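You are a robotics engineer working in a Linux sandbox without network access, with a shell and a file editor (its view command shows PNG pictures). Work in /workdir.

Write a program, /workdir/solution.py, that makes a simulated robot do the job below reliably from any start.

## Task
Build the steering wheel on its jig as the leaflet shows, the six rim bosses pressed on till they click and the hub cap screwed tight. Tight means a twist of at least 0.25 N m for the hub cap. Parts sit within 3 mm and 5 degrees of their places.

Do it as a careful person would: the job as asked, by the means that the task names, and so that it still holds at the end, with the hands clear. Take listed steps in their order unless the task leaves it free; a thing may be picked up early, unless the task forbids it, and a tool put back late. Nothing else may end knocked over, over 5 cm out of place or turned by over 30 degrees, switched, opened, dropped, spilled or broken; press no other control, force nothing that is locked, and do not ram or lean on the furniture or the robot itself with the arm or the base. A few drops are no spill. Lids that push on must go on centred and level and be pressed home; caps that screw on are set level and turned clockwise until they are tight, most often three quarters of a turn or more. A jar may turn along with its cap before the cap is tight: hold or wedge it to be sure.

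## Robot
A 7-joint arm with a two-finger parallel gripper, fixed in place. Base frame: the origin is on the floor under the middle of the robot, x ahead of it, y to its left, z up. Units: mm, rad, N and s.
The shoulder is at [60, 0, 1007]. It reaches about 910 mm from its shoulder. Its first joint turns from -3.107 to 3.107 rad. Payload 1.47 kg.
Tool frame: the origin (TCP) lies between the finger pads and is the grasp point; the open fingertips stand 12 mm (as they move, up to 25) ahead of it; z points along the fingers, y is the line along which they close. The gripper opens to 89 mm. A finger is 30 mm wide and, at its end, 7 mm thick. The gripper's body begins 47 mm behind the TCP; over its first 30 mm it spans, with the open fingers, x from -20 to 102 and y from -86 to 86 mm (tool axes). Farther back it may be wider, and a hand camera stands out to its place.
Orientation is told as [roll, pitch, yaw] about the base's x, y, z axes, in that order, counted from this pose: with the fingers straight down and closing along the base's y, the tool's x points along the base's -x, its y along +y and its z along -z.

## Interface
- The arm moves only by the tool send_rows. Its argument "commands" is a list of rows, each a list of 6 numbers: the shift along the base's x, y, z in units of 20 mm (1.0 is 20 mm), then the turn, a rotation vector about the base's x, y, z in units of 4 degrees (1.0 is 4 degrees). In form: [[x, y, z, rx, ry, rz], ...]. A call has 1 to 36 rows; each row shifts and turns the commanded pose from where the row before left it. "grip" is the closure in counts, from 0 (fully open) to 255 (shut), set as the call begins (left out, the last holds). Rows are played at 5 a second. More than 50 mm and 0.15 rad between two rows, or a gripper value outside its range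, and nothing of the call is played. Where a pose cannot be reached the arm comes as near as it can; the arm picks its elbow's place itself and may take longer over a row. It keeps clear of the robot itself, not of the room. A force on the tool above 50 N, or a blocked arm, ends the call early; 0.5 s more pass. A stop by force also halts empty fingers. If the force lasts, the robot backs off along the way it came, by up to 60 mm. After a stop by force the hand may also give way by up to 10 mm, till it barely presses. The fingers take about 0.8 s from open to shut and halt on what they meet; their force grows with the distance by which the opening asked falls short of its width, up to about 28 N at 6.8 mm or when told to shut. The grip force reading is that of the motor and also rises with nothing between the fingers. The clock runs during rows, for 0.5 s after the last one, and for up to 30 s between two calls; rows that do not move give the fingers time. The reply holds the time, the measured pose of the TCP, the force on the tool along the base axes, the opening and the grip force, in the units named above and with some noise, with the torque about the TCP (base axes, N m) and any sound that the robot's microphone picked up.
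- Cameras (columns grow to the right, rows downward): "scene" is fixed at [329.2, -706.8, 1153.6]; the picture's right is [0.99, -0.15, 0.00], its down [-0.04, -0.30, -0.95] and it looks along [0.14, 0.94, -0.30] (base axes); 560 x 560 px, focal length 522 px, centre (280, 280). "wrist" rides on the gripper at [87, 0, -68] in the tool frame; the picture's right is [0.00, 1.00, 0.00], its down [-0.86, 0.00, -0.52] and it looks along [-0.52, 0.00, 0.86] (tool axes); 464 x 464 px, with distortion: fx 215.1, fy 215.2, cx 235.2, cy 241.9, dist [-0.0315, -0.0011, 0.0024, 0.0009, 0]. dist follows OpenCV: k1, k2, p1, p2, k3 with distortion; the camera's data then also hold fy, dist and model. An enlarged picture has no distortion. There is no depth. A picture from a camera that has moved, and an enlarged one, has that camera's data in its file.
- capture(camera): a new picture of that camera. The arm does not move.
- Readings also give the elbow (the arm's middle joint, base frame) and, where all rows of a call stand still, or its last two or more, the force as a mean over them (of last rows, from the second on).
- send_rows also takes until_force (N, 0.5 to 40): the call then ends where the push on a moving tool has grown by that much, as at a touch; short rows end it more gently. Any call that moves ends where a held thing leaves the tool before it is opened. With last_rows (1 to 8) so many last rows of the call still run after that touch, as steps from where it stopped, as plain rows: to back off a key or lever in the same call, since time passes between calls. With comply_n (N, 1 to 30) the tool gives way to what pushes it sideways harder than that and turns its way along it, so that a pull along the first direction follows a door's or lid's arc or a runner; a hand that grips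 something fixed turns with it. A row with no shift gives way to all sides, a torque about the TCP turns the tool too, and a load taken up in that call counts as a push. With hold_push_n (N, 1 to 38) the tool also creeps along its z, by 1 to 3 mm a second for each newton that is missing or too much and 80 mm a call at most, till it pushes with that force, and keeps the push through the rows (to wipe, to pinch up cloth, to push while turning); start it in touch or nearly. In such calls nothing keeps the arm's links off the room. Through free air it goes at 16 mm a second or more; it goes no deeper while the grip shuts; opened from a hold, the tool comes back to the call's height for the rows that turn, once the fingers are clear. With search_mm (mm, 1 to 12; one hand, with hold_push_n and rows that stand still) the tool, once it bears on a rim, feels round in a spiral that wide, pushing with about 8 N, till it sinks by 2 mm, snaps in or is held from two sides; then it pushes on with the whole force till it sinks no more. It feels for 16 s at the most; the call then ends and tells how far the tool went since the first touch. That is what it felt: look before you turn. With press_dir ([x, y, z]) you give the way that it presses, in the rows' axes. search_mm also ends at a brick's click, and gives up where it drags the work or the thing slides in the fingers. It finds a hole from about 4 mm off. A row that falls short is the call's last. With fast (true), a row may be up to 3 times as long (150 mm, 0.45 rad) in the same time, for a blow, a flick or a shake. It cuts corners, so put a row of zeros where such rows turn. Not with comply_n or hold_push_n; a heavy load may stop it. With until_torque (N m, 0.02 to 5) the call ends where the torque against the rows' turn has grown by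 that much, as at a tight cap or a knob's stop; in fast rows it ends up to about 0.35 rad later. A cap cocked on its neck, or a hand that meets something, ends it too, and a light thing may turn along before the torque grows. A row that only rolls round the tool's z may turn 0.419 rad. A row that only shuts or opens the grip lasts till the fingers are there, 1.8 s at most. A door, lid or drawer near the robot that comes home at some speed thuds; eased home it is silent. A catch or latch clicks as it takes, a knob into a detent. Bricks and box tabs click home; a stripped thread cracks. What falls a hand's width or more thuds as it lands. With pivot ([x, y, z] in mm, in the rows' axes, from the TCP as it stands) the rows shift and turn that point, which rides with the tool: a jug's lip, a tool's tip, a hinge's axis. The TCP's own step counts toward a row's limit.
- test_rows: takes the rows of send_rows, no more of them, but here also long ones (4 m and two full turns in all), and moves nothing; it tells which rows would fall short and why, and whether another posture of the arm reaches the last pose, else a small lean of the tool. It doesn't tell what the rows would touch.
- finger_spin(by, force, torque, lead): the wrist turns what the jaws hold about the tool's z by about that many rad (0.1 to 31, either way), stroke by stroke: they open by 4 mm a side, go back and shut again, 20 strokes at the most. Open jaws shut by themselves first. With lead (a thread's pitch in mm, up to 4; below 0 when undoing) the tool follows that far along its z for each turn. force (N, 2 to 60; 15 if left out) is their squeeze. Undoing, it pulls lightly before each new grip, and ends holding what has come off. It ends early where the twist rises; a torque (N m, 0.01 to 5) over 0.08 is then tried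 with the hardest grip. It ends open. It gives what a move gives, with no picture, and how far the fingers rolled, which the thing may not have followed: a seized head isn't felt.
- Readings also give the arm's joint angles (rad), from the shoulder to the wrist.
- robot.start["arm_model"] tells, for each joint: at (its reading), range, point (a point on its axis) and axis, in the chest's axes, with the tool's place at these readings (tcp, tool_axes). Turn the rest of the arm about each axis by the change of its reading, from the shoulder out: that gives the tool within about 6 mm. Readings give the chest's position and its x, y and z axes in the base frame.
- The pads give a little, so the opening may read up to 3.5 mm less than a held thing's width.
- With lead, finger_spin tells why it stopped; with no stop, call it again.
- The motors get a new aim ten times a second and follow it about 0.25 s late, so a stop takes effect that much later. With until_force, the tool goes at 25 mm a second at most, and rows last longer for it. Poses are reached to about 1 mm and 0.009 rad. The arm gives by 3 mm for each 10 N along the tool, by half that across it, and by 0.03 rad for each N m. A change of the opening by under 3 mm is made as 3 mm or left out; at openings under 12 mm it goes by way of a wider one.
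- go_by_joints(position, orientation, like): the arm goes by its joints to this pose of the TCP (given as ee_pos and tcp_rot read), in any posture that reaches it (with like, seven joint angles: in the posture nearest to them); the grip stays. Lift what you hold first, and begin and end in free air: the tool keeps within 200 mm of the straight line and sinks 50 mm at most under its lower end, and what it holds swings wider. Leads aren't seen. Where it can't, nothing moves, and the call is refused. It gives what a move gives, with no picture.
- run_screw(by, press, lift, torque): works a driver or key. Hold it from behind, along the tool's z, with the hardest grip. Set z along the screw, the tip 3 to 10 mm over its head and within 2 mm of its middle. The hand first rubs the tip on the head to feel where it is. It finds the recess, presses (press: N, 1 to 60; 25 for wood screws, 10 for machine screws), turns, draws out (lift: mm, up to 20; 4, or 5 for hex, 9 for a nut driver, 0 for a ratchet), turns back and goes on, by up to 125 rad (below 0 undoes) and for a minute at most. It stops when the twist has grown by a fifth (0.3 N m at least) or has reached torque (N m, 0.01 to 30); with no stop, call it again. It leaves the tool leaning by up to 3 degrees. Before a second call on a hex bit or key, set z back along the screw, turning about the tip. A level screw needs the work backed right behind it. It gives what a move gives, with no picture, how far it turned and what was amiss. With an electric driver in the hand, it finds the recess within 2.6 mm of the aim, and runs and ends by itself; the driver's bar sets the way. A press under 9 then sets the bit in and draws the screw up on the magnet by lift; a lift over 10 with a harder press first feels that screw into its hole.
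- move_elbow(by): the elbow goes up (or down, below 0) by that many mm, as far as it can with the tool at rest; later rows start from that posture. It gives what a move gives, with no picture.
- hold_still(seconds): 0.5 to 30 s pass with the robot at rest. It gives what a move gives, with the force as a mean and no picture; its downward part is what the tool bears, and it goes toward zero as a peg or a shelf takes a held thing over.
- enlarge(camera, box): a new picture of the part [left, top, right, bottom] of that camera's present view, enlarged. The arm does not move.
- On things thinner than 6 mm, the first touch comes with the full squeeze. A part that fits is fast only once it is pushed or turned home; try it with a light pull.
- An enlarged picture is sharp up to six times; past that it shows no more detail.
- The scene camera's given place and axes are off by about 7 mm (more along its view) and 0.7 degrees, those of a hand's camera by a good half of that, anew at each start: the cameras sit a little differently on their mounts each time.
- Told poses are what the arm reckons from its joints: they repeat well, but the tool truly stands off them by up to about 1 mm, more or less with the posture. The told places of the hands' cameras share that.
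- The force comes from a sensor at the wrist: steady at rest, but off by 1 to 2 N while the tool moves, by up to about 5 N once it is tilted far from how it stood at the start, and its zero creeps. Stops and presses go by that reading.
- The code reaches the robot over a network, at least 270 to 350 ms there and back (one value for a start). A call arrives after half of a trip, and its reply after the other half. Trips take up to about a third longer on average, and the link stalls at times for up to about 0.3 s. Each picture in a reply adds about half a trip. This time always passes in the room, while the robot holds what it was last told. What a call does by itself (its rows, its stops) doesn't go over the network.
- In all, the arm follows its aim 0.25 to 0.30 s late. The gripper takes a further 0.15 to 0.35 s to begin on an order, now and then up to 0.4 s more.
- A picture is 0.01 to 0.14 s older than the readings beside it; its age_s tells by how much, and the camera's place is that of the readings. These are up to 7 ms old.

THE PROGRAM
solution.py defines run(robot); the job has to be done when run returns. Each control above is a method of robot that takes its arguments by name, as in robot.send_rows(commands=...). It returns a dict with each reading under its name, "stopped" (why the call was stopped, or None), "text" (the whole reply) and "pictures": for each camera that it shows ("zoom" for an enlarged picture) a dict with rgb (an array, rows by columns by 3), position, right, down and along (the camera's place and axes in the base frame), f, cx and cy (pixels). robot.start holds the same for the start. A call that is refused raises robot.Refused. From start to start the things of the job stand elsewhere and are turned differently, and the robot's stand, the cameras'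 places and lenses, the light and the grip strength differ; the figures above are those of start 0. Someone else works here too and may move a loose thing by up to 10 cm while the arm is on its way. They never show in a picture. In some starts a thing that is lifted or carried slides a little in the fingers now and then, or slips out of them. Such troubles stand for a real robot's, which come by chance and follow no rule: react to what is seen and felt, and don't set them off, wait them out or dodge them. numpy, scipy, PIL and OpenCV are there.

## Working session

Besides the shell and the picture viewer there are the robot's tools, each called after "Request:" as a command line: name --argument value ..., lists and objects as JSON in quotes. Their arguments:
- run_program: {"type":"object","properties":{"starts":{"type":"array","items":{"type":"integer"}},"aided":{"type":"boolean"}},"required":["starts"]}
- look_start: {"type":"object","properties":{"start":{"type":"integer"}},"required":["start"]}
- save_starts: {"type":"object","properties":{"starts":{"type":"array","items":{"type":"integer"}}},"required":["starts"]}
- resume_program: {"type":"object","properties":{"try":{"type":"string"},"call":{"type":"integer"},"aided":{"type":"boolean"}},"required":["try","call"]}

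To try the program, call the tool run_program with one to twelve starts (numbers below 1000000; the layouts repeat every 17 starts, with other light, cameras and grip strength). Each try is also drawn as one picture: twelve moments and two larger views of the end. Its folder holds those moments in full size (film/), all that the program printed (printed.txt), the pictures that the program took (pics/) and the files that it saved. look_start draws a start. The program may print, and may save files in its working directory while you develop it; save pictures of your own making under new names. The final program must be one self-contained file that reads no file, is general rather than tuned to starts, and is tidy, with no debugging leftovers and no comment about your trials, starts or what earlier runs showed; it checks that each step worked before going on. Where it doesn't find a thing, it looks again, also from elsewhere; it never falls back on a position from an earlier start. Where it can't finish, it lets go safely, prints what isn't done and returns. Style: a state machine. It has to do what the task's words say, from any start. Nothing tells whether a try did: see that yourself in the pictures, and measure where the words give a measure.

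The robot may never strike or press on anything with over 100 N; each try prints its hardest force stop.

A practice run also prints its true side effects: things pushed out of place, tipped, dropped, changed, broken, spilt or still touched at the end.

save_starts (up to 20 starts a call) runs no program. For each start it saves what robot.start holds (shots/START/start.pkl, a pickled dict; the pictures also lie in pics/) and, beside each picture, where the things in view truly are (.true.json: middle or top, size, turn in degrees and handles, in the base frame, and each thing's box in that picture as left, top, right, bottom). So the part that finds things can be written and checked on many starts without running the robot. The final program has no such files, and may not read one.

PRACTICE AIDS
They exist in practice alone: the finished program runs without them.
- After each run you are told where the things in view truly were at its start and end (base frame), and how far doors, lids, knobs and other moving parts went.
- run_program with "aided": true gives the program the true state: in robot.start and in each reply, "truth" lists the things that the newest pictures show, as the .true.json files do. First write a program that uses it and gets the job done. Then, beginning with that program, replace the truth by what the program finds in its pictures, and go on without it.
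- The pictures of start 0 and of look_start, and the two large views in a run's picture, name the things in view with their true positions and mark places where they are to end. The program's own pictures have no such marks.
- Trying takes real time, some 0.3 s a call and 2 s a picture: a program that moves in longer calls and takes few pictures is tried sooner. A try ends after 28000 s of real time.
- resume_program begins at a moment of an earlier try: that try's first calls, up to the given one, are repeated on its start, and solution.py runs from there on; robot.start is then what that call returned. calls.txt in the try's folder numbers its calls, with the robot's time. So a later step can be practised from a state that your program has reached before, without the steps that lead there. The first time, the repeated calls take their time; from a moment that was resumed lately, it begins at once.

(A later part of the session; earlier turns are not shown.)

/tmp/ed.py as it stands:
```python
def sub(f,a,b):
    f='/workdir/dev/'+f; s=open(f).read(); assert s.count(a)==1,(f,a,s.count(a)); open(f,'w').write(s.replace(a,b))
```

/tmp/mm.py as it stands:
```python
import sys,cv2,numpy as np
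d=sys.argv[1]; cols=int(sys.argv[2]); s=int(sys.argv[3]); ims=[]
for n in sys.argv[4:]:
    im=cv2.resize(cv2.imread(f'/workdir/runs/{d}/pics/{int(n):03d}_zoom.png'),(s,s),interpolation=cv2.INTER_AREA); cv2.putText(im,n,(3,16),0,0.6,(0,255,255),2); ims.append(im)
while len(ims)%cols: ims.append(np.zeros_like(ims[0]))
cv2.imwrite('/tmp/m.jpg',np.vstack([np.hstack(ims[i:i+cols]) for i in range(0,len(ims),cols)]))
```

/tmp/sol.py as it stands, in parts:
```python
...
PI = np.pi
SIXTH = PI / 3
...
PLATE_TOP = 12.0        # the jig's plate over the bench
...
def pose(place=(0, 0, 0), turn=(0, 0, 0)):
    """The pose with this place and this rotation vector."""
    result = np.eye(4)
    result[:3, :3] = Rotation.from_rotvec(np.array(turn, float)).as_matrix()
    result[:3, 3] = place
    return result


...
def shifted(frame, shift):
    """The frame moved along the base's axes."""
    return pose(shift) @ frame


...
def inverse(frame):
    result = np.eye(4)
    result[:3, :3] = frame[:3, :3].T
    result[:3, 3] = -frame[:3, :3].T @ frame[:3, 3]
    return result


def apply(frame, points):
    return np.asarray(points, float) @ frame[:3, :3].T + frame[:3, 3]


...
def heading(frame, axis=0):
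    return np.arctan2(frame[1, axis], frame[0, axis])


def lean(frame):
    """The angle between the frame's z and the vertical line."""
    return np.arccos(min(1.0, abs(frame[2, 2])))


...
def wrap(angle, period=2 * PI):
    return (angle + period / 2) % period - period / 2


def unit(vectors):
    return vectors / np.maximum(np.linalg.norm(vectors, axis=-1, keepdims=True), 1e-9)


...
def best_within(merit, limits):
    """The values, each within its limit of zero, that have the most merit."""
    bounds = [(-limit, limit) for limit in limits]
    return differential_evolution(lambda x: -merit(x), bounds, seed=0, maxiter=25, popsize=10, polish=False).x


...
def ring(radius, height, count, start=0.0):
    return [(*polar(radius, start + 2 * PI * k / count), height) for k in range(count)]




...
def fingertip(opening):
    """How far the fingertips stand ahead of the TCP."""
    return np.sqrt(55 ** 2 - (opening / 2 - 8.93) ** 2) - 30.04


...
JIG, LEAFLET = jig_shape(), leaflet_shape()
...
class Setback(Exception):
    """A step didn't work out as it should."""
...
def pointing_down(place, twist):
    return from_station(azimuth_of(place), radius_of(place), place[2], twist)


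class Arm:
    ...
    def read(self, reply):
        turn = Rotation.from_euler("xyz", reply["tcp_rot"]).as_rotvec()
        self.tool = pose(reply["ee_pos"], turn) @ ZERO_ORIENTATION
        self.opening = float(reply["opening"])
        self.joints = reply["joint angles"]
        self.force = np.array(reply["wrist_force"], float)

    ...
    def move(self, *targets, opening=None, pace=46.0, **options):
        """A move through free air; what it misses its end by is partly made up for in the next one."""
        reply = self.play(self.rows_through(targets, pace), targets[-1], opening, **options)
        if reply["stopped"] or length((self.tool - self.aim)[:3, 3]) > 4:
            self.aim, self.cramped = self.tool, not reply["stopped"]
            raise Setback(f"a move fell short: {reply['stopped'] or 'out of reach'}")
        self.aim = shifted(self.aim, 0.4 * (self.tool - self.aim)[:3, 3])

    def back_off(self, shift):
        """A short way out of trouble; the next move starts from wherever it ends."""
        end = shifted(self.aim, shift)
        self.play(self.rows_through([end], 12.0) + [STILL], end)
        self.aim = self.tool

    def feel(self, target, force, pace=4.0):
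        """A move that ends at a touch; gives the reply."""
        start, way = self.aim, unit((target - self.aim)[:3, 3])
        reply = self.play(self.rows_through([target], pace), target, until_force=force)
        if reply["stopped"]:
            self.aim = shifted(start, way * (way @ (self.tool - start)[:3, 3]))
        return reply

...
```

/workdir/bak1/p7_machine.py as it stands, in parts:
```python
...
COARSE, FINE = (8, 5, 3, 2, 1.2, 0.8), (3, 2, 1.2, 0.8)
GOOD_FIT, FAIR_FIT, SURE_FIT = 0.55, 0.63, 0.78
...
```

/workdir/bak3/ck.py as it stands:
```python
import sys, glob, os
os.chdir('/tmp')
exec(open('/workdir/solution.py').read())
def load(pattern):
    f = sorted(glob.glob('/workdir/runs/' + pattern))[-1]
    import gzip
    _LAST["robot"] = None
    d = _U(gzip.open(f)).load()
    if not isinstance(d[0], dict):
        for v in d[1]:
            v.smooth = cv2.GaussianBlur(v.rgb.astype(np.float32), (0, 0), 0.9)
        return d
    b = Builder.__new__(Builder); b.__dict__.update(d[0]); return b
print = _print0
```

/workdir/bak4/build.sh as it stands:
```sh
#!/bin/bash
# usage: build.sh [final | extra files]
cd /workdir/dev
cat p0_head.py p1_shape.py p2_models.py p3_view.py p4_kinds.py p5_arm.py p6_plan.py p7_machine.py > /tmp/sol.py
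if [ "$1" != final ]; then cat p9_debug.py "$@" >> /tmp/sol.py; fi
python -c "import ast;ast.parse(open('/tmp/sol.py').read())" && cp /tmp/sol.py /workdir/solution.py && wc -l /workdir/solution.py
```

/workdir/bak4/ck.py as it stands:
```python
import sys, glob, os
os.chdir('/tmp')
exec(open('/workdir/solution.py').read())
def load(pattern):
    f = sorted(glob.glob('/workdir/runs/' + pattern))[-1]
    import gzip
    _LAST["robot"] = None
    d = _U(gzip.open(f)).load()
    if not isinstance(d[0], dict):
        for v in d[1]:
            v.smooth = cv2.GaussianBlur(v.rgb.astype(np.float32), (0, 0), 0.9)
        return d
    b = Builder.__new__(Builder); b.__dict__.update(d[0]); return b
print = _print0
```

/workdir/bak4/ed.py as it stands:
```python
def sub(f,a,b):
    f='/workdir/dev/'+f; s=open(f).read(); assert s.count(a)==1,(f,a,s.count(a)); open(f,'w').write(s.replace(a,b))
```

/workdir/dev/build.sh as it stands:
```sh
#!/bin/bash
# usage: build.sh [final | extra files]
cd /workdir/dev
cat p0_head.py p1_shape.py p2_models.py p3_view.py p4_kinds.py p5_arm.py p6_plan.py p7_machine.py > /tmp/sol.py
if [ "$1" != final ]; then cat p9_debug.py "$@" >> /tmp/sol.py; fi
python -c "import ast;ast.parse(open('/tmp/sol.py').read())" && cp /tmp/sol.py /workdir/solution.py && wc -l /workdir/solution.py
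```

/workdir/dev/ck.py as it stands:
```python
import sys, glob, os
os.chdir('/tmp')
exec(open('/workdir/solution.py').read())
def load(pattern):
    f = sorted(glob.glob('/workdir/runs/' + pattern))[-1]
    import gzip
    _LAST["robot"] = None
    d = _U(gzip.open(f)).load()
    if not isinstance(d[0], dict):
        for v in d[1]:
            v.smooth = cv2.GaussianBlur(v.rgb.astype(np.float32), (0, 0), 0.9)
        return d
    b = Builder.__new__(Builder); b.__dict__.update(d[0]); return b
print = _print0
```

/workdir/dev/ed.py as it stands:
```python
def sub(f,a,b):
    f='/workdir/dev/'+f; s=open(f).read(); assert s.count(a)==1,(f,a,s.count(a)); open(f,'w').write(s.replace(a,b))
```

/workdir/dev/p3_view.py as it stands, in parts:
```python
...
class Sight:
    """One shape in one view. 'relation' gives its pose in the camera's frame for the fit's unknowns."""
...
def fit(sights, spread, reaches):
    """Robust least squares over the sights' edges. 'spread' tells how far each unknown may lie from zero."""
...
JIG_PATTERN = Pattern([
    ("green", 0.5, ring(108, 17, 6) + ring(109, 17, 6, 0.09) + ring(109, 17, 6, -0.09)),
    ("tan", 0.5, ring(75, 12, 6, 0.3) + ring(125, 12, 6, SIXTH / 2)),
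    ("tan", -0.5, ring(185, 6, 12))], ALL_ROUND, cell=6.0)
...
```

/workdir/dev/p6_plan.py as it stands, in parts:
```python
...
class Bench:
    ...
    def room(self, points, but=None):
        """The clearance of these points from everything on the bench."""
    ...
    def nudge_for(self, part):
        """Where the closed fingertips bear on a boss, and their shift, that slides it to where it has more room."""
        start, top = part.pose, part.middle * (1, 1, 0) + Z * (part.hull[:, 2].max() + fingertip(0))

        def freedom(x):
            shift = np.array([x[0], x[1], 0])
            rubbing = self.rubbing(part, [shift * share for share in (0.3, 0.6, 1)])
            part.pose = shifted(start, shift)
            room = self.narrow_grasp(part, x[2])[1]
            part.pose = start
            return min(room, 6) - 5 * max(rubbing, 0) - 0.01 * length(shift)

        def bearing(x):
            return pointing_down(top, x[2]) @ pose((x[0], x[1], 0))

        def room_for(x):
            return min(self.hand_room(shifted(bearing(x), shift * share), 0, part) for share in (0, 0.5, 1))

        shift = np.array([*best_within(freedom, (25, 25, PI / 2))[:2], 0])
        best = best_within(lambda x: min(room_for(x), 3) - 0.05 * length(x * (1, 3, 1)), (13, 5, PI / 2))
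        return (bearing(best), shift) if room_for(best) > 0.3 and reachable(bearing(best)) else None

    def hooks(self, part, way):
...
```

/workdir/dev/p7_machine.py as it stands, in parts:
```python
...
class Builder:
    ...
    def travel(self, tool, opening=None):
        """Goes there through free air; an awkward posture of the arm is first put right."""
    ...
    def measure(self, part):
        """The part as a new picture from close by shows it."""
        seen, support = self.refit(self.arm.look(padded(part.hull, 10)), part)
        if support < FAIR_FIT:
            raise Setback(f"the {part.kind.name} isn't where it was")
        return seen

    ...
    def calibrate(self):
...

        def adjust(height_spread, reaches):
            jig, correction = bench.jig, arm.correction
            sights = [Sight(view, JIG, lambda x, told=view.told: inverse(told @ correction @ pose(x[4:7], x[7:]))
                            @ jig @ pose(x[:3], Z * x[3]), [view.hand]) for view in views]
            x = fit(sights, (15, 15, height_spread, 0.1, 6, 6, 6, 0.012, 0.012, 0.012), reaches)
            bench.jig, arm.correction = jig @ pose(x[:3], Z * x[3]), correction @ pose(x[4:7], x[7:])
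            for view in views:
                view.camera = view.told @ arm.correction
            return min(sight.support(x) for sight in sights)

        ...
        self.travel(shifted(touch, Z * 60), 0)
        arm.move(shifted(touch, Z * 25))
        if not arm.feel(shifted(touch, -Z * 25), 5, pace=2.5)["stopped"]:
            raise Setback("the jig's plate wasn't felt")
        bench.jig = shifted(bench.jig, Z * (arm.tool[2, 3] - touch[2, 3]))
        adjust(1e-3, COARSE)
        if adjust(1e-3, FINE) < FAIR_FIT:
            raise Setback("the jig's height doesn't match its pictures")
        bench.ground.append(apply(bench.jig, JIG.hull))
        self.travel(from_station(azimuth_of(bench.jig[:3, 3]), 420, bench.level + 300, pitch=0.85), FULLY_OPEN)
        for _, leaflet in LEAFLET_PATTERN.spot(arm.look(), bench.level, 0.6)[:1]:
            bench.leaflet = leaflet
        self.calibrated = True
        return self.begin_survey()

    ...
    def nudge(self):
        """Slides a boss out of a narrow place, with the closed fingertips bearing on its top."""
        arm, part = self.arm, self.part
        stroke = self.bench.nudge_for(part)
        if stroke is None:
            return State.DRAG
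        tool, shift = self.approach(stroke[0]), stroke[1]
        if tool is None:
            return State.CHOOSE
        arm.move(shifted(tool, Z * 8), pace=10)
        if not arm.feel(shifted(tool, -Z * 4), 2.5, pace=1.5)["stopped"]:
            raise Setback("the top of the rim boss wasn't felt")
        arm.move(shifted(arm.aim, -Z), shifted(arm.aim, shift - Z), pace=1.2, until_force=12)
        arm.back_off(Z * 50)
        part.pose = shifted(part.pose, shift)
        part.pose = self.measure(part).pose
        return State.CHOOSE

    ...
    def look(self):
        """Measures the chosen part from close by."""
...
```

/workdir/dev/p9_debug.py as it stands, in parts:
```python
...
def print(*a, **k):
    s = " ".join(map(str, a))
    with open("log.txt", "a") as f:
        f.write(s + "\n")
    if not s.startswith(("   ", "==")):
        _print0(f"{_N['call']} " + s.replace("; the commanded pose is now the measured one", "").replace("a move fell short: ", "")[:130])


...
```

```bash
cd /workdir/runs; grep -h -E "calib|CAL" 041_start103/log.txt | cut -c1-200; for s in 117 101 120 40 44; do grep -h "calib \[" 041_start$s/log.txt | head -2| cut -c1-200; done; python /tmp/mm.py 041_start103 4 360 3 6 8 11 13 16 18; ls 041_start103/pics/*zoom.png | head -8
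```

```text
== calibrate real 4 
   calib [-0.1162, 0.8024, 12.8263, 0.0003, -0.7742, 7.4356, -10.4968, 0.0003, 0.0017, 0.0013] [0.85, 0.84, 0.83, 0.87, 0.79, 0.81]
   calib [-0.0392, 0.0126, 5.3389, 0.0001, 0.0335, 2.7715, -4.6255, 0.0001, -0.0001, -0.0001] [0.87, 0.87, 0.86, 0.9, 0.84, 0.84]
   calib [-0.0763, -0.0675, 0.0, -0.0006, -0.3299, -3.6027, 3.9307, -0.0096, 0.001, 0.0001] [0.29, 0.29, 0.24, 0.26, 0.25, 0.24]
   calib [0.0187, -0.0131, -0.0, 0.0004, -0.602, -0.2244, 0.0537, -0.001, 0.0025, 0.0006] [0.28, 0.29, 0.25, 0.27, 0.24, 0.24]
CALIBRATE: the jig's height doesn't match its pictures
== calibrate real 38 
   calib [4.1299, -1.0862, 5.3149, -0.0082, 1.5843, 8.1612, 3.0757, 0.0389, -0.0085, -0.0051] [0.19, 0.22, 0.25, 0.37, 0.16, 0.15]
   calib [0.4647, -0.3917, 1.4511, 0.0046, 0.7432, -0.5139, -0.6575, -0.0049, -0.0012, -0.003] [0.21, 0.25, 0.34, 0.41, 0.18, 0.17]
CALIBRATE: the jig doesn't match its pictures
== calibrate real 61 
   calib [-5.1834, -2.9577, 5.1362, 0.0013, -1.5246, -10.4764, 5.1281, -0.0231, 0.0069, 0.0072] [0.84, 0.86, 0.84, 0.87, 0.79, 0.82]
   calib [0.0126, -0.0383, -0.9677, 0.0001, 0.0045, -0.5153, 0.8045, -0.0, -0.0, -0.0001] [0.86, 0.87, 0.87, 0.9, 0.84, 0.85]
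   calib [-0.009, 0.0091, 0.0, 0.0, -0.0303, -2.2134, 3.6959, -0.0, 0.0, -0.0] [0.86, 0.87, 0.87, 0.9, 0.83, 0.85]
   calib [-0.0005, 0.0004, -0.0, 0.0, -0.0002, 0.0076, 0.0018, 0.0, 0.0, 0.0] [0.86, 0.87, 0.87, 0.9, 0.84, 0.85]
CAL [439.46  49.85 739.87] yaw err 0.08 [-0.97  0.77  0.55] [0.04 0.14 0.04]
   calib [0.0431, -7.6817, -7.5635, 0.0004, 2.8097, -6.6582, 1.5111, 0.008, -0.0075, 0.0094] [0.84, 0.86, 0.86, 0.87, 0.77, 0.79]
   calib [0.0364, -0.0083, -2.7616, -0.0001, 0.001, -1.4029, 2.3396, 0.0001, -0.0, -0.0] [0.85, 0.88, 0.88, 0.88, 0.81, 0.81]
   calib [1.2876, 3.4443, -3.014, 0.0014, -0.3234, -2.8502, 0.6458, 0.0039, -0.0041, 0.0013] [0.84, 0.81, 0.8, 0.84, 0.69, 0.75]
   calib [-0.018, 0.0435, -1.2715, 0.0001, 0.1511, -0.6081, 1.0275, 0.0003, -0.0006, -0.0003] [0.84, 0.82, 0.81, 0.83, 0.69, 0.79]
   calib [4.9379, -5.6595, 7.0325, 0.0009, -2.4246, 6.6613, 1.1871, -0.0091, -0.0028, -0.003] [0.84, 0.86, 0.82, 0.84, 0.79, 0.77]
   calib [-0.0123, -0.0216, -0.3028, 0.0001, -0.0497, -0.1768, 0.2391, -0.0, 0.0002, -0.0] [0.84, 0.88, 0.84, 0.86, 0.82, 0.81]
   calib [0.5748, -0.419, 8.7469, 0.0006, -0.4209, 3.295, -2.9841, -0.0013, 0.0066, -0.0041] [0.88, 0.86, 0.85, 0.87, 0.79, 0.8]
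   calib [-0.0366, -0.0265, 1.8753, 0.0, 0.0204, 0.989, -1.6435, 0.0002, -0.0001, -0.0001] [0.89, 0.88, 0.88, 0.89, 0.84, 0.84]
   calib [-0.4153, -2.3711, 6.1319, 0.003, 0.7375, 1.5113, -6.2644, 0.0037, -0.0043, -0.0057] [0.83, 0.83, 0.84, 0.88, 0.83, 0.8]
   calib [0.0158, -0.0266, 3.4197, 0.0001, -0.0601, 1.7636, -2.9559, 0.0002, 0.0001, -0.0] [0.87, 0.86, 0.87, 0.9, 0.87, 0.85]
041_start103/pics/003_zoom.png
041_start103/pics/006_zoom.png
041_start103/pics/008_zoom.png
041_start103/pics/011_zoom.png
041_start103/pics/013_zoom.png
041_start103/pics/016_zoom.png
041_start103/pics/018_zoom.png
041_start103/pics/027_zoom.png
```

```bash
cd /workdir/dev; python - <<'E'
import re
s=open('p7_machine.py').read()
a=s.index('        def adjust(height_spread, reaches):'); b=s.index('        bench.ground.append(apply(bench.jig, JIG.hull))')
s=s[:a]+'''        for reaches in ((14, 10, 7, 5, 3), COARSE, FINE):
            sights = [Sight(view, JIG, lambda x, camera=view.camera: inverse(camera @ pose(x[3:6], x[6:]))
                            @ bench.jig @ pose((*x[:2], 0), Z * x[2]), [view.hand]) for view in views]
            x = fit(sights, (15, 15, 0.1, 10, 10, 10, 0.012, 0.012, 0.012), reaches)
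            support = min(sight.support(x) for sight in sights)
            bench.jig, arm.correction = bench.jig @ pose((*x[:2], 0), Z * x[2]), arm.correction @ pose(x[3:6], x[6:])
            for view in views:
                view.camera = view.told @ arm.correction
        if support < FAIR_FIT - 0.05:
            arm.correction = np.eye(4)
            raise Setback("the jig doesn't match its pictures")
        spot = min(apply(bench.jig, ring(100, PLATE_TOP, 6, SIXTH / 2)), key=radius_of)
        touch = pointing_down(spot + Z * fingertip(0), 0.0)
        self.travel(shifted(touch, Z * 60), 0)
        arm.move(shifted(touch, Z * 25))
        if not arm.feel(shifted(touch, -Z * 25), 5, pace=2.5)["stopped"]:
            raise Setback("the jig's plate wasn't felt")
        higher = Z * (arm.tool[2, 3] - touch[2, 3])
        bench.jig, arm.correction = shifted(bench.jig, higher), inverse(views[0].told) @ shifted(views[0].camera, higher)
'''+s[b:]
open('p7_machine.py','w').write(s)
E
sed -n '/def calibrate/,/def survey/p' p7_machine.py
cat > /tmp/r3.py <<'E'
exec(open('/tmp/r1.py').read().split("if __name__")[0])
def calib2(run,kick=(0,0,0,0)):
    ns=sorted(int(f.split('/')[-1].split('_')[0]) for f in glob.glob(f'/workdir/runs/{run}/pics/*_zoom.png'))
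    corr=np.eye(4); jig=JIG_PATTERN.spot(look(run,ns[0],corr),740,0.7)[0][1]@pose(kick[:3],Z*kick[3])
    views=[look(run,n,corr) for n in ns[1:7]]; out=[]
    for reaches in ((14, 10, 7, 5, 3), COARSE, FINE):
        sights = [Sight(view, JIG, lambda x, camera=view.camera: inverse(camera @ pose(x[3:6], x[6:])) @ jig @ pose((*x[:2], 0), Z * x[2]), [view.hand]) for view in views]
        x = fit(sights, (15, 15, 0.1, 10, 10, 10, 0.012, 0.012, 0.012), reaches)
        out.append(round(min(sight.support(x) for sight in sights),2))
        jig, corr = jig @ pose((*x[:2], 0), Z * x[2]), corr @ pose(x[3:6], x[6:])
        for view in views: view.camera = view.told @ corr
    print(run,kick,jig[:3,3].round(1),'%.2f'%np.degrees(wrap(heading(jig),PI/12)),corr[:3,3].round(1),out,flush=True)
for s in sys.argv[1:]:
    for kick in ((0,0,0,0),(6,-6,8,0.04),(-8,0,-10,-0.05)):
        calib2('041_start'+s,kick)
E
./build.sh final; export OMP_NUM_THREADS=1; python /tmp/r3.py 117 101 103 & python /tmp/r3.py 120 40 44; wait
```

```text
    def calibrate(self):
        """Fits the jig and the camera's true place to views from all sides; a light touch gives the height.

        The views are off the jig's middle, to the left and right, which tells a turn of the camera from one of the jig.
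        """
        arm, bench = self.arm, self.bench
        views = []
        for twist, aside in zip((2.4, 1.2, 0.0, 0.0, -1.2, -2.4), (80, -80) * 3):
            self.travel(pointing_down(bench.jig[:3, 3] + Z * 140, twist) @ pose((15, aside, 0)), FULLY_OPEN)
            views.append(arm.look(apply(bench.jig, JIG.hull)))

        for reaches in ((14, 10, 7, 5, 3), COARSE, FINE):
            sights = [Sight(view, JIG, lambda x, camera=view.camera: inverse(camera @ pose(x[3:6], x[6:]))
                            @ bench.jig @ pose((*x[:2], 0), Z * x[2]), [view.hand]) for view in views]
            x = fit(sights, (15, 15, 0.1, 10, 10, 10, 0.012, 0.012, 0.012), reaches)
            support = min(sight.support(x) for sight in sights)
            bench.jig, arm.correction = bench.jig @ pose((*x[:2], 0), Z * x[2]), arm.correction @ pose(x[3:6], x[6:])
            for view in views:
                view.camera = view.told @ arm.correction
        if support < FAIR_FIT - 0.05:
            arm.correction = np.eye(4)
            raise Setback("the jig doesn't match its pictures")
        spot = min(apply(bench.jig, ring(100, PLATE_TOP, 6, SIXTH / 2)), key=radius_of)
        touch = pointing_down(spot + Z * fingertip(0), 0.0)
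        self.travel(shifted(touch, Z * 60), 0)
        arm.move(shifted(touch, Z * 25))
        if not arm.feel(shifted(touch, -Z * 25), 5, pace=2.5)["stopped"]:
            raise Setback("the jig's plate wasn't felt")
        higher = Z * (arm.tool[2, 3] - touch[2, 3])
        bench.jig, arm.correction = shifted(bench.jig, higher), inverse(views[0].told) @ shifted(views[0].camera, higher)
        bench.ground.append(apply(bench.jig, JIG.hull))
        self.travel(from_station(azimuth_of(bench.jig[:3, 3]), 420, bench.level + 300, pitch=0.85), FULLY_OPEN)
        for _, leaflet in LEAFLET_PATTERN.spot(arm.look(), bench.level, 0.6)[:1]:
            bench.leaflet = leaflet
        self.calibrated = True
        return self.begin_survey()

    def survey(self):
1956 /workdir/solution.py
041_start117 (0, 0, 0, 0) [346.1 345.9 740. ] 0.03 [ 2.8 -2.7 -5. ] [0.77, 0.81, 0.81]
041_start120 (0, 0, 0, 0) [439.4  50.4 740. ] 0.06 [-2.4  3.   7.2] [0.77, 0.81, 0.81]
041_start117 (6, -6, 8, 0.04) [346.1 345.9 748. ] 0.03 [  2.7   1.4 -11.8] [0.78, 0.81, 0.81]
041_start120 (6, -6, 8, 0.04) [439.4  50.4 748. ] 0.06 [-2.5  7.1  0.3] [0.78, 0.81, 0.81]
041_start117 (-8, 0, -10, -0.05) [346.1 345.9 730. ] 0.02 [ 2.8 -7.9  3.6] [0.15, 0.8, 0.81]
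041_start120 (-8, 0, -10, -0.05) [449.1  48.3 730. ] -2.55 [  4.7 -11.1   3.3] [0.14, 0.15, 0.14]
041_start101 (0, 0, 0, 0) [440.7   0.2 740. ] 0.09 [-0.2 -1.2 -2. ] [0.69, 0.69, 0.69]
041_start40 (0, 0, 0, 0) [439.2   0.4 740. ] 0.04 [-0.4 -1.2  4.5] [0.79, 0.84, 0.84]
041_start101 (6, -6, 8, 0.04) [440.7   0.2 748. ] 0.09 [-0.2  3.  -8.8] [0.68, 0.68, 0.68]
041_start40 (6, -6, 8, 0.04) [439.2   0.3 748. ] 0.04 [-0.4  2.9 -2.4] [0.79, 0.84, 0.84]
041_start101 (-8, 0, -10, -0.05) [440.7   0.2 730. ] 0.08 [-0.2 -6.5  6.6] [0.7, 0.68, 0.68]
041_start40 (-8, 0, -10, -0.05) [439.2   0.4 730. ] 0.04 [-0.4 -6.4 13. ] [0.78, 0.82, 0.82]
041_start103 (0, 0, 0, 0) [439.4  49.9 740. ] 0.03 [-0.7  0.8  0.4] [0.8, 0.84, 0.84]
041_start44 (0, 0, 0, 0) [440.8 150.3 740. ] 0.03 [ 0.7 -1.6 -1. ] [0.8, 0.84, 0.84]
041_start103 (6, -6, 8, 0.04) [439.4  49.9 748. ] 0.03 [-0.7  4.9 -6.4] [0.8, 0.84, 0.84]
041_start44 (6, -6, 8, 0.04) [440.8 150.3 748. ] 0.02 [ 0.7  2.5 -7.9] [0.8, 0.85, 0.85]
041_start103 (-8, 0, -10, -0.05) [439.5  49.9 730. ] 0.03 [-0.7 -4.4  9. ] [0.8, 0.83, 0.83]
041_start44 (-8, 0, -10, -0.05) [440.8 150.3 730. ] 0.03 [ 0.8 -6.8  7.6] [0.8, 0.83, 0.83]
```

```bash
cd /workdir/dev; cat > /tmp/r4.py <<'E'
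exec(open('/tmp/r1.py').read().split("if __name__")[0])
SCH={'a':((14, 10, 7, 5, 3), COARSE, FINE),'b':((24,20,16,12),(14, 10, 7, 5, 3), FINE),'c':((18,18,14,14),(12,10, 7, 5, 3), FINE)}
def calib2(run,seed):
    ns=sorted(int(f.split('/')[-1].split('_')[0]) for f in glob.glob(f'/workdir/runs/{run}/pics/*_zoom.png'))
    r=np.random.default_rng(seed); k=r.normal(size=10)
    jig0=JIG_PATTERN.spot(look(run,ns[0],np.eye(4)),740,0.7)[0][1]@pose((k[0]*6,k[1]*6,0),Z*k[2]*0.03); corr0=pose(k[3:6]*(4,4,7),k[6:9]*0.008)
    views=[look(run,n,corr0) for n in ns[1:7]]; res={}
    for name,sch in SCH.items():
        jig,corr=jig0,corr0
        for reaches in sch:
            for view in views: view.camera = view.told @ corr
            sights = [Sight(view, JIG, lambda x, camera=view.camera: inverse(camera @ pose(x[3:6], x[6:])) @ jig @ pose((*x[:2], 0), Z * x[2]), [view.hand]) for view in views]
            x = fit(sights, (15, 15, 0.1, 10, 10, 10, 0.012, 0.012, 0.012), reaches)
            s=np.mean([sight.support(x) for sight in sights])
            jig, corr = jig @ pose((*x[:2], 0), Z * x[2]), corr @ pose(x[3:6], x[6:])
        res[name]=round(float(s),2)
    print(run,seed,res,flush=True)
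for s in sys.argv[1:]:
    for seed in range(4): calib2('041_start'+s,seed+10*int(s))
E
export OMP_NUM_THREADS=1; python /tmp/r4.py 117 101 103 & python /tmp/r4.py 120 40 44; wait
```

```text
041_start117 1170 {'a': 0.39, 'b': 0.85, 'c': 0.85}
041_start120 1200 {'a': 0.84, 'b': 0.84, 'c': 0.84}
041_start117 1171 {'a': 0.85, 'b': 0.85, 'c': 0.85}
041_start120 1201 {'a': 0.84, 'b': 0.84, 'c': 0.84}
041_start117 1172 {'a': 0.43, 'b': 0.85, 'c': 0.85}
041_start120 1202 {'a': 0.84, 'b': 0.84, 'c': 0.84}
041_start117 1173 {'a': 0.85, 'b': 0.85, 'c': 0.85}
041_start120 1203 {'a': 0.18, 'b': 0.84, 'c': 0.84}
041_start101 1010 {'a': 0.8, 'b': 0.8, 'c': 0.8}
041_start40 400 {'a': 0.42, 'b': 0.87, 'c': 0.87}
041_start40 401 {'a': 0.87, 'b': 0.87, 'c': 0.87}
041_start101 1011 {'a': 0.8, 'b': 0.8, 'c': 0.8}
041_start40 402 {'a': 0.87, 'b': 0.87, 'c': 0.87}
041_start101 1012 {'a': 0.8, 'b': 0.8, 'c': 0.8}
041_start40 403 {'a': 0.87, 'b': 0.87, 'c': 0.87}
041_start101 1013 {'a': 0.42, 'b': 0.8, 'c': 0.8}
041_start44 440 {'a': 0.87, 'b': 0.87, 'c': 0.87}
041_start103 1030 {'a': 0.86, 'b': 0.86, 'c': 0.86}
041_start44 441 {'a': 0.87, 'b': 0.87, 'c': 0.87}
041_start103 1031 {'a': 0.86, 'b': 0.86, 'c': 0.86}
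041_start44 442 {'a': 0.87, 'b': 0.87, 'c': 0.87}
041_start103 1032 {'a': 0.86, 'b': 0.86, 'c': 0.86}
041_start103 1033 {'a': 0.15, 'b': 0.86, 'c': 0.86}
041_start44 443 {'a': 0.42, 'b': 0.87, 'c': 0.87}
```

```bash
cd /workdir/dev; python - <<'E'
from ed import sub
sub('p7_machine.py','''
        for reaches in ((14, 10, 7, 5, 3), COARSE, FINE):''','''        for reaches in ((24, 20, 16, 12), (14, 10, 7, 5, 3), FINE):''')
sub('p7_machine.py','''            support = min(sight.support(x) for sight in sights)
''','''            support = np.mean([sight.support(x) for sight in sights])
''')
sub('p7_machine.py','''        if support < FAIR_FIT - 0.05:
            arm.correction''','''        if support < FAIR_FIT:
            arm.correction''')
E
cd ../runs; cat /tmp/br.sh; grep -n -B22 -A3 "^INSERT: the hub cap" 039_start119/log.txt | cut -c1-200 | head -75
```

```text
#!/bin/bash
# brief log between two call numbers
awk -v a=$2 -v b=$3 '/^   #/{split($1,x,"#"); n=x[2]+0; next} n>=a && n<=b && !/^   fit/ && !/^   gap/ && !/^== (seek|survey|grip|carry|recover|check|choose)/ {sub(/real [0-9]+/,""); print n, $0}' /workdir/runs/$1/log.txt | cut -c1-${4:-120}
707-== look real 831 hub cap at [343.84 561.81 753.02] r629 fetch False lean 0 twist -0.16 open 47 site [ 0.  -0.   5.5]
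708-   #477 t800 send_ 7 {'grip': 1} p[343.9 561.6 839.6] F[1.1 0.3 0.6] Mz-0.02 op88.1 q[ 0.8  0.7  0.4  1.5 -0.3  1.   0.3] az1.1 
709-   fit246 cap sup 0.90 n422 try0/1 d[ 0.11 -0.95 -0.  ] r[-0.    0.   -0.07] at[343.95 560.87 740.17] h-6 up1.000
710-== grip real 833 
711-   #479 t802 send_ 3 {'grip': 121} p[343.9 559.7 800. ] F[0.9 0.1 0.5] Mz-0.01 op47.2 q[ 0.8  0.7  0.3  1.5 -0.3  0.9  0.3] az1.1 
712-   fit247 cap sup 0.87 n364 try0/5 d[0.06 0.11 0.  ] r[-0.    0.    0.04] at[344.01 560.98 740.17] h-6 up1.000
713-   #481 t806 send_ 8 {'until_force': 6} p[343.9 561.3 770. ] F[1.  0.1 0.7] Mz-0.02 op47.2 q[ 0.8  0.8  0.3  1.5 -0.3  0.9  0.3] az1.1 
714-   #482 t808 send_ 1 {'grip': 254} p[344.1 561.3 770.7] F[ 0.4 -0.8  0.9] Mz0.01 op31.2 q[ 0.8  0.8  0.3  1.5 -0.3  0.9  0.3] az1.1 
715-   #483 t810 send_ 4 {} p[343.3 561.6 802.7] F[ 1.   0.4 -2.4] Mz-0.02 op31.2 q[ 0.8  0.7  0.3  1.5 -0.3  0.9  0.3] az1.1 
716-== carry real 842 
717-   fit248 cap sup 0.81 n297 try2/5 d[-1.21 -0.2  -0.07] r[ -0.47  -0.03 -14.42] at[343.06 560.9  772.51] h8 up1.000
718-   #485 t813 send_ 8 {} p[347.9 348.1 830.4] F[ 0.9  0.3 -2.6] Mz-0.02 op31.2 q[ 0.5  0.2  0.4  2.3 -0.1  0.7  0.1] az0.9 
719-== insert real 846 seat 0 twist -0.09
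720-   fit249 cap sup 0.85 n283 try4/5 d[-0.29  0.66  0.54] r[ 0.16 -0.26 14.26] at[347.13 347.38 799.9 ] h-14 up1.000
721-   fit250 wheel sup 0.78 n693 d[-0.38 -0.13 -0.  ] r[ 0.   -0.   -0.06] at[347.32 346.82 740.17] h75 up1.000
722-   #487 t815 send_ 1 {'until_force': 8} p[348.2 348.5 825.8] F[ 1.   0.1 -2.1] Mz0.0 op31.2 q[ 0.5  0.2  0.4  2.3 -0.1  0.7  0.1] az0.9 
723-   fit251 cap sup 0.85 n283 try0/5 d[ 0.07 -0.08 -0.05] r[-0.09 -0.02 -0.  ] at[347.66 348.01 795.19] h-15 up1.000
724-   fit252 wheel sup 0.74 n613 d[-0.35 -0.03 -0.  ] r[-0.   -0.   -0.01] at[347.35 346.92 740.17] h75 up1.000
725-   #489 t817 send_ 1 {'until_force': 8} p[348.3 348.6 825.9] F[ 1.   0.1 -2. ] Mz0.0 op31.2 q[ 0.5  0.2  0.4  2.3 -0.1  0.7  0.1] az0.9 
726-   #490 t819 send_ 9 {'until_force': 10} p[348.6 349.1 821.6] F[ 1.   0.4 -2.3] Mz-0.01 op31.2 q[ 0.5  0.2  0.4  2.3 -0.1  0.7  0.2] az0.9 stopped in row 7: TOUCH
727-   #491 t821 send_ 7 {'until_force': 10} p[348.3 348.8 821.3] F[ 1.1  0.3 -2.1] Mz-0.01 op31.2 q[ 0.5  0.2  0.4  2.3 -0.1  0.7  0.2] az0.9 stopped in row 5: TOUCH
728-   gap 5.9
729:INSERT: the hub cap stays 5.9 mm over its seat
730-== recover real 855 
731-   #492 t822 send_ 2 {} p[347.8 347.9 830.6] F[ 1.   0.2 -2.5] Mz-0.02 op31.2 q[ 0.5  0.2  0.4  2.3 -0.1  0.7  0.1] az0.9 
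732-== carry real 856 
733-   fit253 cap sup 0.85 n281 try1/5 d[-0.01  0.02 -0.01] r[-0.02 -0.18  0.02] at[347.17 347.28 800.  ] h-15 up1.000
734-   #494 t824 send_ 3 {} p[348.8 348.5 830.6] F[ 1.1  0.4 -2.1] Mz-0.02 op31.2 q[ 0.5  0.2  0.4  2.3 -0.1  0.7  0.1] az0.9 
735-== insert real 858 seat 0 twist -0.10
736-   fit254 cap sup 0.87 n280 try1/5 d[-0.05 -0.06 -0.  ] r[-0.04 -0.05 -0.05] at[347.97 347.7  799.8 ] h-15 up1.000
737-   fit255 wheel sup 0.75 n681 d[-0.44 -0.05 -0.  ] r[ 0.   -0.   -0.03] at[347.26 346.89 740.17] h75 up1.000
738-   #496 t827 send_ 2 {'until_force': 8} p[348.6 348.3 825.1] F[ 0.8  0.1 -2.4] Mz0.0 op31.2 q[ 0.5  0.2  0.4  2.3 -0.1  0.7  0.1] az0.9 
739-   fit256 cap sup 0.88 n282 try0/5 d[0.06 0.01 0.  ] r[0.01 0.   0.02] at[348.13 347.61 794.43] h-15 up1.000
740-   fit257 wheel sup 0.76 n604 d[-0.36 -0.17 -0.  ] r[-0.   -0.    0.01] at[347.34 346.77 740.17] h75 up1.000
741-   #498 t828 send_ 1 {'until_force': 8} p[348.7 348.4 825.3] F[ 1.   0.3 -2.5] Mz0.0 op31.2 q[ 0.5  0.2  0.4  2.3 -0.1  0.7  0.1] az0.9 
742-   #499 t831 send_ 9 {'until_force': 10} p[348.8 348.4 821.3] F[ 0.8  0.2 -1.5] Mz-0.01 op31.2 q[ 0.5  0.2  0.4  2.3 -0.1  0.7  0.2] az0.9 stopped in row 8: TOUCH
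743-   #500 t833 send_ 6 {'until_force': 10} p[348.8 348.4 821.2] F[ 1.1  0.3 -1.8] Mz-0.01 op31.2 q[ 0.5  0.2  0.4  2.3 -0.1  0.7  0.2] az0.9 stopped in row 4: TOUCH
744-   gap 5.8
745:INSERT: the hub cap stays 5.8 mm over its seat
746-== recover real 867 
747-   #501 t834 send_ 2 {} p[348.6 348.2 830.7] F[ 0.8  0.2 -2.3] Mz-0.01 op31.2 q[ 0.5  0.2  0.4  2.3 -0.1  0.7  0.1] az0.9 
748-== carry real 868 
```

```bash
cd /workdir/runs; for r in 039_start117 039_start120; do grep -B3 "^LOOK: the" $r/log.txt | cut -c1-170; done
```

```text
== look real 89 spoke at [294.22 671.13 753.27] r711 fetch False lean 0 twist -0.38 open 32 site [68.5 -0.   3. ]
   #71 t106 send_ 12 {'grip': 1} p[276.  650.4 838.5] F[ 0.2  0.2 -0.1] Mz-0.01 op88.8 q[ 1.3  0.9 -0.1  1.1  0.1  1.2  0.3] az1.2 
   fit55 spoke sup 0.34 n384 try0/3 d[-1.17  0.16 -0.  ] r[ 0.    0.   -0.13] at[230.87 598.21 740.27] h50 up1.000
LOOK: the spoke isn't where it was
--
== look real 135 spoke at [-25.71 516.76 753.27] r524 fetch False lean 0 twist 0.63 open 32 site [68.5  0.   3. ]
   #102 t164 send_ 11 {'grip': 1} p[ -6.5 497.9 838.4] F[ 0.1  0.1 -0.1] Mz-0.01 op88.4 q[ 1.5  0.3  0.3  2.1 -0.1  0.8 -0.6] az1.7 
   fit69 spoke sup 0.40 n404 try1/5 d[4.63 2.08 0.  ] r[-0.   -0.   -0.66] at[ 44.42 448.72 740.27] h133 up1.000
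LOOK: the spoke isn't where it was
--
== look real 387 rim segment at [562.28   9.57 750.27] r502 fetch False lean 0 twist 0.87 open 45 site [107.25  -0.     4.  ]
   #268 t440 send_ 10 {'grip': 1} p[558.9  12.  838.6] F[0.3 0.3 0.1] Mz-0.01 op88.8 q[-0.1  0.3  0.1  2.1 -0.   0.8 -0.9] az0.0 
   fit162 segment sup 0.24 n329 try1/2 d[-5.77  0.92  0.  ] r[ 0.   -0.    5.55] at[643.31 -45.82 740.27] h147 up1.000
LOOK: the rim segment isn't where it was
== look real 204 spoke at [516.93 592.77 753.27] r748 fetch True lean 17 twist 0.49 open 34 site [58.84  0.    5.69]
   #151 t240 send_ 16 {'grip': 1} p[517.7 601.9 836.5] F[-0.7  0.  -0.3] Mz-0.03 op88.0 q[ 0.8  1.   0.2  1.  -0.   0.9 -0.6] az0.9 
   fit109 spoke sup 0.38 n380 try1/5 d[-0.46 -2.65  0.  ] r[ 0.   -0.    4.49] at[523.32 685.82 740.27] h-94 up1.000
LOOK: the spoke isn't where it was
```

```bash
cd /workdir/dev; ./build.sh; cat x_drop.py; cat /tmp/t3.py; cat resume.sh; ls ../runs/037_start100/ck06*; /tmp/br.sh 037_start100 595 650 150
```

```text
2143 /workdir/solution.py


_R = np.random.default_rng(int(_time.time() * 1000) % 100000)
_travel0 = Builder.travel
_N["drops"] = 0


def _travel(self, tool, opening=None):
    if _N["state"] != "carry" or _R.random() > (0.7 if self.kind is CAP else 0.4 if self.kind is BOSS else 0.1) or _N["drops"] >= 7:
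        return _travel0(self, tool, opening)
    _N["drops"] += 1
    arm = self.arm
    points = np.vstack([hand_points(round(arm.opening)), apply(self.held, self.kind.shape.hull)])
    route = self.bench.route(arm.aim, tool, points)
    rows = arm.rows_through(route, 46.0)
    k = max(1, len(rows) - int(_R.integers(3, 9)))
    arm.call("send_rows", commands=rows[:k][:36])
    arm.call("send_rows", commands=rows[k:k + 4], grip=int((89.3 - self.grasp.width - 14) / 0.351))
    arm.aim = arm.tool
    print(f"DROP {self.kind.name} rjig {length((self.held_part.middle - self.bench.jig[:3, 3])[:2]):.0f}")
    arm.grip(0)
    raise Setback("dropped")


Builder.travel = _travel
exec(open('/workdir/dev/ck.py').read())
import time
for name in sys.argv[1:]:
    b = load(name)
    bench=b.bench
    for part in [p for p in bench.loose if p.kind is BOSS]:
        loc=apply(inverse(bench.jig),part.middle)
        if length(loc[:2])>220: continue
        print(name,loc,'r',round(length(loc[:2])),'a',round(np.degrees(wrap(np.arctan2(loc[1],loc[0]),SIXTH))),'up',round(part.pose[2,2],2))
        t=time.time(); g=bench.fetching_grasp(part); print(' fetch',g and g.opening,round(time.time()-t,1))
        if g: print('  out',bench.way_out(g))
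        t=time.time(); g=bench.tight_grasp(part); print(' tight',g and (g.opening,bench.hand_room(g.tool,g.opening,part)),round(time.time()-t,1))
        if g: print('  out',bench.way_out(g))
        t=time.time(); n=bench.nudge_for(part); print(' nudge',n and (n[1],n[0][:3,3]-part.middle),round(time.time()-t,1))
        if n:
            part.pose=shifted(part.pose,n[1]); loc=apply(inverse(bench.jig),part.middle)
            g=bench.tight_grasp(part); print('  then r',round(length(loc[:2])),'a',round(np.degrees(wrap(np.arctan2(loc[1],loc[0]),SIXTH))),'tight',g and (g.opening,bench.hand_room(g.tool,g.opening,part)))
#!/bin/bash
# usage: resume.sh run_folder call [extra]
f=$(ls /workdir/runs/$1*/ck$(printf %04d $2)_*.pk | tail -1); echo $f
cat > /tmp/x_resume.py <<F


def run(robot):
    b, state = _resume(robot, "$f")
    b.run(state)
F
shift; shift; /workdir/dev/build.sh /tmp/x_resume.py "$@"
../runs/037_start100/ck0606_choose.pk
../runs/037_start100/ck0608_recover.pk
../runs/037_start100/ck0619_choose.pk
../runs/037_start100/ck0626_recover.pk
../runs/037_start100/ck0635_choose.pk
../runs/037_start100/ck0642_choose.pk
../runs/037_start100/ck0649_recover.pk
../runs/037_start100/ck0660_choose.pk
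../runs/037_start100/ck0667_recover.pk
../runs/037_start100/ck0678_choose.pk
../runs/037_start100/ck0685_recover.pk
../runs/037_start100/ck0694_choose.pk
598 == press  
606 == nudge  
607 NUDGE: the rim boss isn't where it was
618 SEEK  boss 0.95 up -0.0 z 25 rjig 84
618 == nudge  
625 NUDGE: the rim boss isn't where it was
634 SEEK  boss 1.00 up -0.3 z 25 rjig 87
634 == nudge  
641 == nudge  
648 NUDGE: the rim boss isn't where it was
```

```bash
cd /workdir/dev; python /tmp/t3.py 037_start100/ck0606_choose.pk 037_start100/ck0619_choose.pk 037_start100/ck0635_choose.pk 037_start100/ck0660_choose.pk; cd ../runs/037_start100; awk '/^   #/{split($1,x,"#"); n=x[2]+0} n>=618 && n<=650' log.txt | grep -v "^   fit.*boss sup.*try[0-9]*/[0-9] d" | cut -c1-150 | sed 's/q\[.*az[-0-9.]*//' | grep -v "^== s" | head -50;  grep -E "^   fit" log.txt | awk 'NR>0' | grep -n "" | tail -1
```

```text
037_start100/ck0606_choose.pk [-67.77  55.71  24.88] r 88 a 21 up -0.22
 fetch None 2.6
 tight None 4.1
 nudge (array([18.25,  5.23,  0.  ]), array([-0.05, -0.01, 38.7 ])) 9.8
  then r 70 a 26 tight (20, np.float64(1.5704857369802738))
037_start100/ck0619_choose.pk [-65.06  53.81  24.65] r 84 a 20 up -0.01
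 fetch None 2.5
 tight None 4.1
 nudge (array([16.45,  3.69,  0.  ]), array([ 0.97,  0.89, 37.73])) 11.6
  then r 69 a 26 tight (16, np.float64(3.241909881330713))
037_start100/ck0635_choose.pk [-72.81  47.77  24.68] r 87 a 27 up -0.25
 fetch None 2.4
 tight None 4.3
 nudge (array([12.58, 11.39,  0.  ]), array([ 8.48,  7.7 , 38.81])) 12.2
  then r 70 a 27 tight (20, np.float64(1.5650339368690283))
037_start100/ck0660_choose.pk [-70.78  46.34  24.49] r 85 a 27 up -0.02
 fetch None 2.2
 tight None 3.9
 nudge (array([12.28,  9.55,  0.  ]), array([ 1.01,  1.35, 37.75])) 10.9
  then r 69 a 28 tight (16, np.float64(3.387627865142747))
   #618 t1215 send_ 17 {'grip': 1} p[284.9 292.3 828.4] F[-0.2 -0.4 -0.9] Mz0.0 op88.3  
SEEK  boss 0.95 up -0.0 z 25 rjig 84
== choose real 1709 
== nudge real 1726 
   #620 t1249 send_ 8 {'grip': 254} p[278.5 299.9 847.2] F[-0.1 -0.4 -0.9] Mz0.0 op0.0  
   #622 t1252 send_ 4 {} p[277.9 298.8 810.2] F[ 0.2  0.4 -0.9] Mz0.0 op0.0  
   #623 t1254 send_ 8 {'until_force': 2.5} p[278.5 299.9 802.2] F[ 0.3  0.  -0.9] Mz0.01 op0.0  stopped in 
   #624 t1258 send_ 16 {'until_force': 12} p[295.8 296.5 803.8] F[ 0.6 -0.1  3.3] Mz-0.01 op0.0  
   #625 t1260 send_ 6 {} p[294.4 295.2 850.9] F[-0.2  0.3 -1.4] Mz0.0 op0.0  
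NUDGE: the rim boss isn't where it was
== recover real 1784 
   #627 t1262 send_ 5 {} p[295.  295.7 891.5] F[-0.5  0.2 -1.3] Mz0.0 op0.0  
   #628 t1266 send_ 12 {'grip': 1} p[302.7 307.1 970. ] F[-0.5  0.3 -1.1] Mz-0.03 op88.3  
   #630 t1271 send_ 17 {'grip': 1} p[273.3 302.7 808.4] F[-0.3  0.2 -1.2] Mz0.0 op88.3  
   #632 t1276 send_ 17 {'grip': 1} p[278.  283.  829.1] F[-0.1  0.3 -1.2] Mz0.0 op88.3  
   #634 t1281 send_ 17 {'grip': 1} p[285.5 286.2 828.9] F[-0.7  0.6 -1.2] Mz0.0 op88.3  
SEEK  boss 1.00 up -0.3 z 25 rjig 87
== choose real 1816 
== nudge real 1830 
   #636 t1316 send_ 19 {'grip': 254} p[291.1 297.8 847.9] F[-0.3  0.2 -0.7] Mz-0.01 op0.0  
   #638 t1318 send_ 4 {} p[289.5 297.7 810.4] F[-0.4 -0.1 -1.1] Mz-0.01 op0.0  
   #639 t1321 send_ 8 {'until_force': 2.5} p[291.5 298.7 803.6] F[-0.9  0.5 -0.9] Mz0.0 op0.0  stopped in r
   #640 t1324 send_ 11 {'until_force': 12} p[302.2 302.7 803.3] F[-0.8  0.8  1.7] Mz0.0 op0.0  
   #641 t1326 send_ 6 {} p[301.5 302.1 852.1] F[-0.8  0.6 -0.8] Mz0.0 op0.0  
== choose real 1872 
== nudge real 1882 
   #643 t1348 send_ 3 {'grip': 254} p[290.  297.2 848.1] F[-0.5  0.2 -1.2] Mz0.0 op0.0  
   #645 t1350 send_ 4 {} p[290.  298.3 811.8] F[-0.8  0.3 -0.5] Mz0.0 op0.0  
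   #646 t1352 send_ 9 {'until_force': 2.5} p[289.8 298.6 803.4] F[-0.8  0.2 -0.5] Mz0.01 op0.0  stopped in 
   #647 t1355 send_ 11 {'until_force': 12} p[300.7 301.4 802.3] F[-0.6 -0.1 -1. ] Mz0.0 op0.0  
   #648 t1357 send_ 6 {} p[300.6 301.5 852.8] F[-0.7  0.1 -1.2] Mz0.0 op0.0  
NUDGE: the rim boss isn't where it was
== recover real 1922 
   #650 t1360 send_ 5 {} p[300.6 301.3 892.3] F[-0.8 -0.2 -1.4] Mz0.0 op0.0  
1229:   fit1229 boss sup 0.98 n115 try2/3 d[-1.96  0.69  2.73] r[179.93   0.05   0.03] at[301.06 302.92 751.99] h0 up1.000
```

```bash
cd /workdir/dev; python - <<'E'
from ed import sub
sub('p6_plan.py','''        """Where the closed fingertips bear on a boss, and their shift, that slides it to where it has more room."""''','''        """Where the closed fingertips bear on a boss, and their shift, that slides or tips it to where it has more room."""''')
sub('p6_plan.py','''        shift = np.array([*best_within(freedom, (25, 25, PI / 2))[:2], 0])
''','''        shift = np.array([*best_within(freedom, (25, 25, PI / 2))[:2], 0])
        if lean(part.pose) > 1.0 and abs(unit(shift) @ part.pose[:3, 2]) > 0.5:
            shift = 24 * unit(shift) - 9 * Z
''')
sub('p7_machine.py','''        arm.move(shifted(arm.aim, -Z), shifted(arm.aim, shift - Z), pace=1.2, until_force=12)
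        arm.back_off(Z * 50)
        part.pose = shifted(part.pose, shift)
''','''        arm.move(*[shifted(arm.aim, shift * (share, share, share ** 3) - Z) for share in (0, 0.5, 0.75, 1)],
                 pace=1.2, until_force=12)
        arm.back_off(Z * 50)
        part.pose = shifted(part.pose, shift)
''')
E
cat /tmp/x_stop1.py; ./resume.sh 037_start100 619 /tmp/x_stop1.py; sed -n '/^def _resume/,/^def _wrap/p' p9_debug.py >/dev/null
```

```text
_nf9 = Builder.note_fitted
_N["left"] = 1
def _nf(self):
    s = _nf9(self)
    _N["left"] -= 1
    return s if _N["left"] > 0 else State.DONE
Builder.note_fitted = _nf
/workdir/runs/037_start100/ck0619_choose.pk
2158 /workdir/solution.py
```

Request:
resume_program --try "037_start100" --call 619

```text
start 100: the program ran to its end; ended at 1389 s after 65 calls; force stops 0; side effects: none; picture: runs/042_start100/film.png
truly, at the start (base frame, mm): wheel spoke middle [70.0, 535.0, 753.0], turned -44.0 degrees; wheel spoke middle [180.0, 408.0, 753.0], turned -113.0 degrees; wheel spoke middle [-28.0, 529.0, 753.0], turned 132.0 degrees; wheel spoke middle [299.0, 676.0, 753.0], turned 48.0 degrees; wheel spoke middle [132.0, 661.0, 753.0], turned -156.0 degrees; wheel spoke middle [-54.0, 686.0, 753.0], turned 43.0 degrees; rim segment middle [551.0, 10.0, 750.0], turned 140.0 degrees; rim segment middle [568.0, 386.0, 750.0], turned -46.0 degrees; rim segment middle [750.0, 342.0, 750.0], turned -9.0 degrees; rim segment middle [509.0, 223.0, 750.0], turned -162.0 degrees; rim segment middle [653.0, -95.0, 750.0], turned 58.0 degrees; rim segment middle [673.0, 121.0, 750.0], turned 110.0 degrees; rim boss middle [501.0, 37.0, 746.0], turned -136.0 degrees; rim boss middle [440.0, 173.0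, 746.0], turned -2.0 degrees; rim boss middle [350.0, 156.0, 746.0], turned -138.0 degrees; rim boss middle [768.0, 84.0, 746.0], turned -53.0 degrees
truly, at the end (base frame, mm): wheel spoke middle [255.0, 322.0, 771.0], turned -165.0 degrees; wheel spoke middle [322.0, 254.0, 771.0], turned -105.0 degrees; wheel spoke middle [438.0, 371.0, 771.0], turned 15.0 degrees; wheel spoke middle [371.0, 439.0, 771.0], turned 75.0 degrees; wheel spoke middle [413.0, 279.0, 771.0], turned -45.0 degrees; wheel spoke middle [279.0, 414.0, 771.0], turned 135.0 degrees; rim segment middle [446.0, 320.0, 768.0], turned -15.0 degrees; rim segment middle [373.0, 247.0, 768.0], turned -75.0 degrees; rim segment middle [273.0, 273.0, 768.0], turned -135.0 degrees; rim segment middle [420.0, 419.0, 768.0], turned 44.0 degrees; rim segment middle [319.0, 447.0, 768.0], turned 105.0 degrees; rim segment middle [246.0, 373.0, 768.0], turned 165.0 degrees; rim boss middle [450.0, 374.0, 784.0], turned -91.0 degrees; rim boss middle [319.0, 242.0, 784.0], turned 10.0 degrees; rim boss middle [422.0, 270.0, 784.0], turned -83.0 degrees; rim boss middle [375.0, 451.0, 784.0], turned 10.0 degrees
626 NUDGE: the rim boss isn't where it was
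635 SEEK  boss 0.97 up 1.0 z 18 rjig 73
684 spoke: done
684 rim segment: done
684 rim boss: done
684 hub cap: NOT DONE, 1 of 1 not fitted
```

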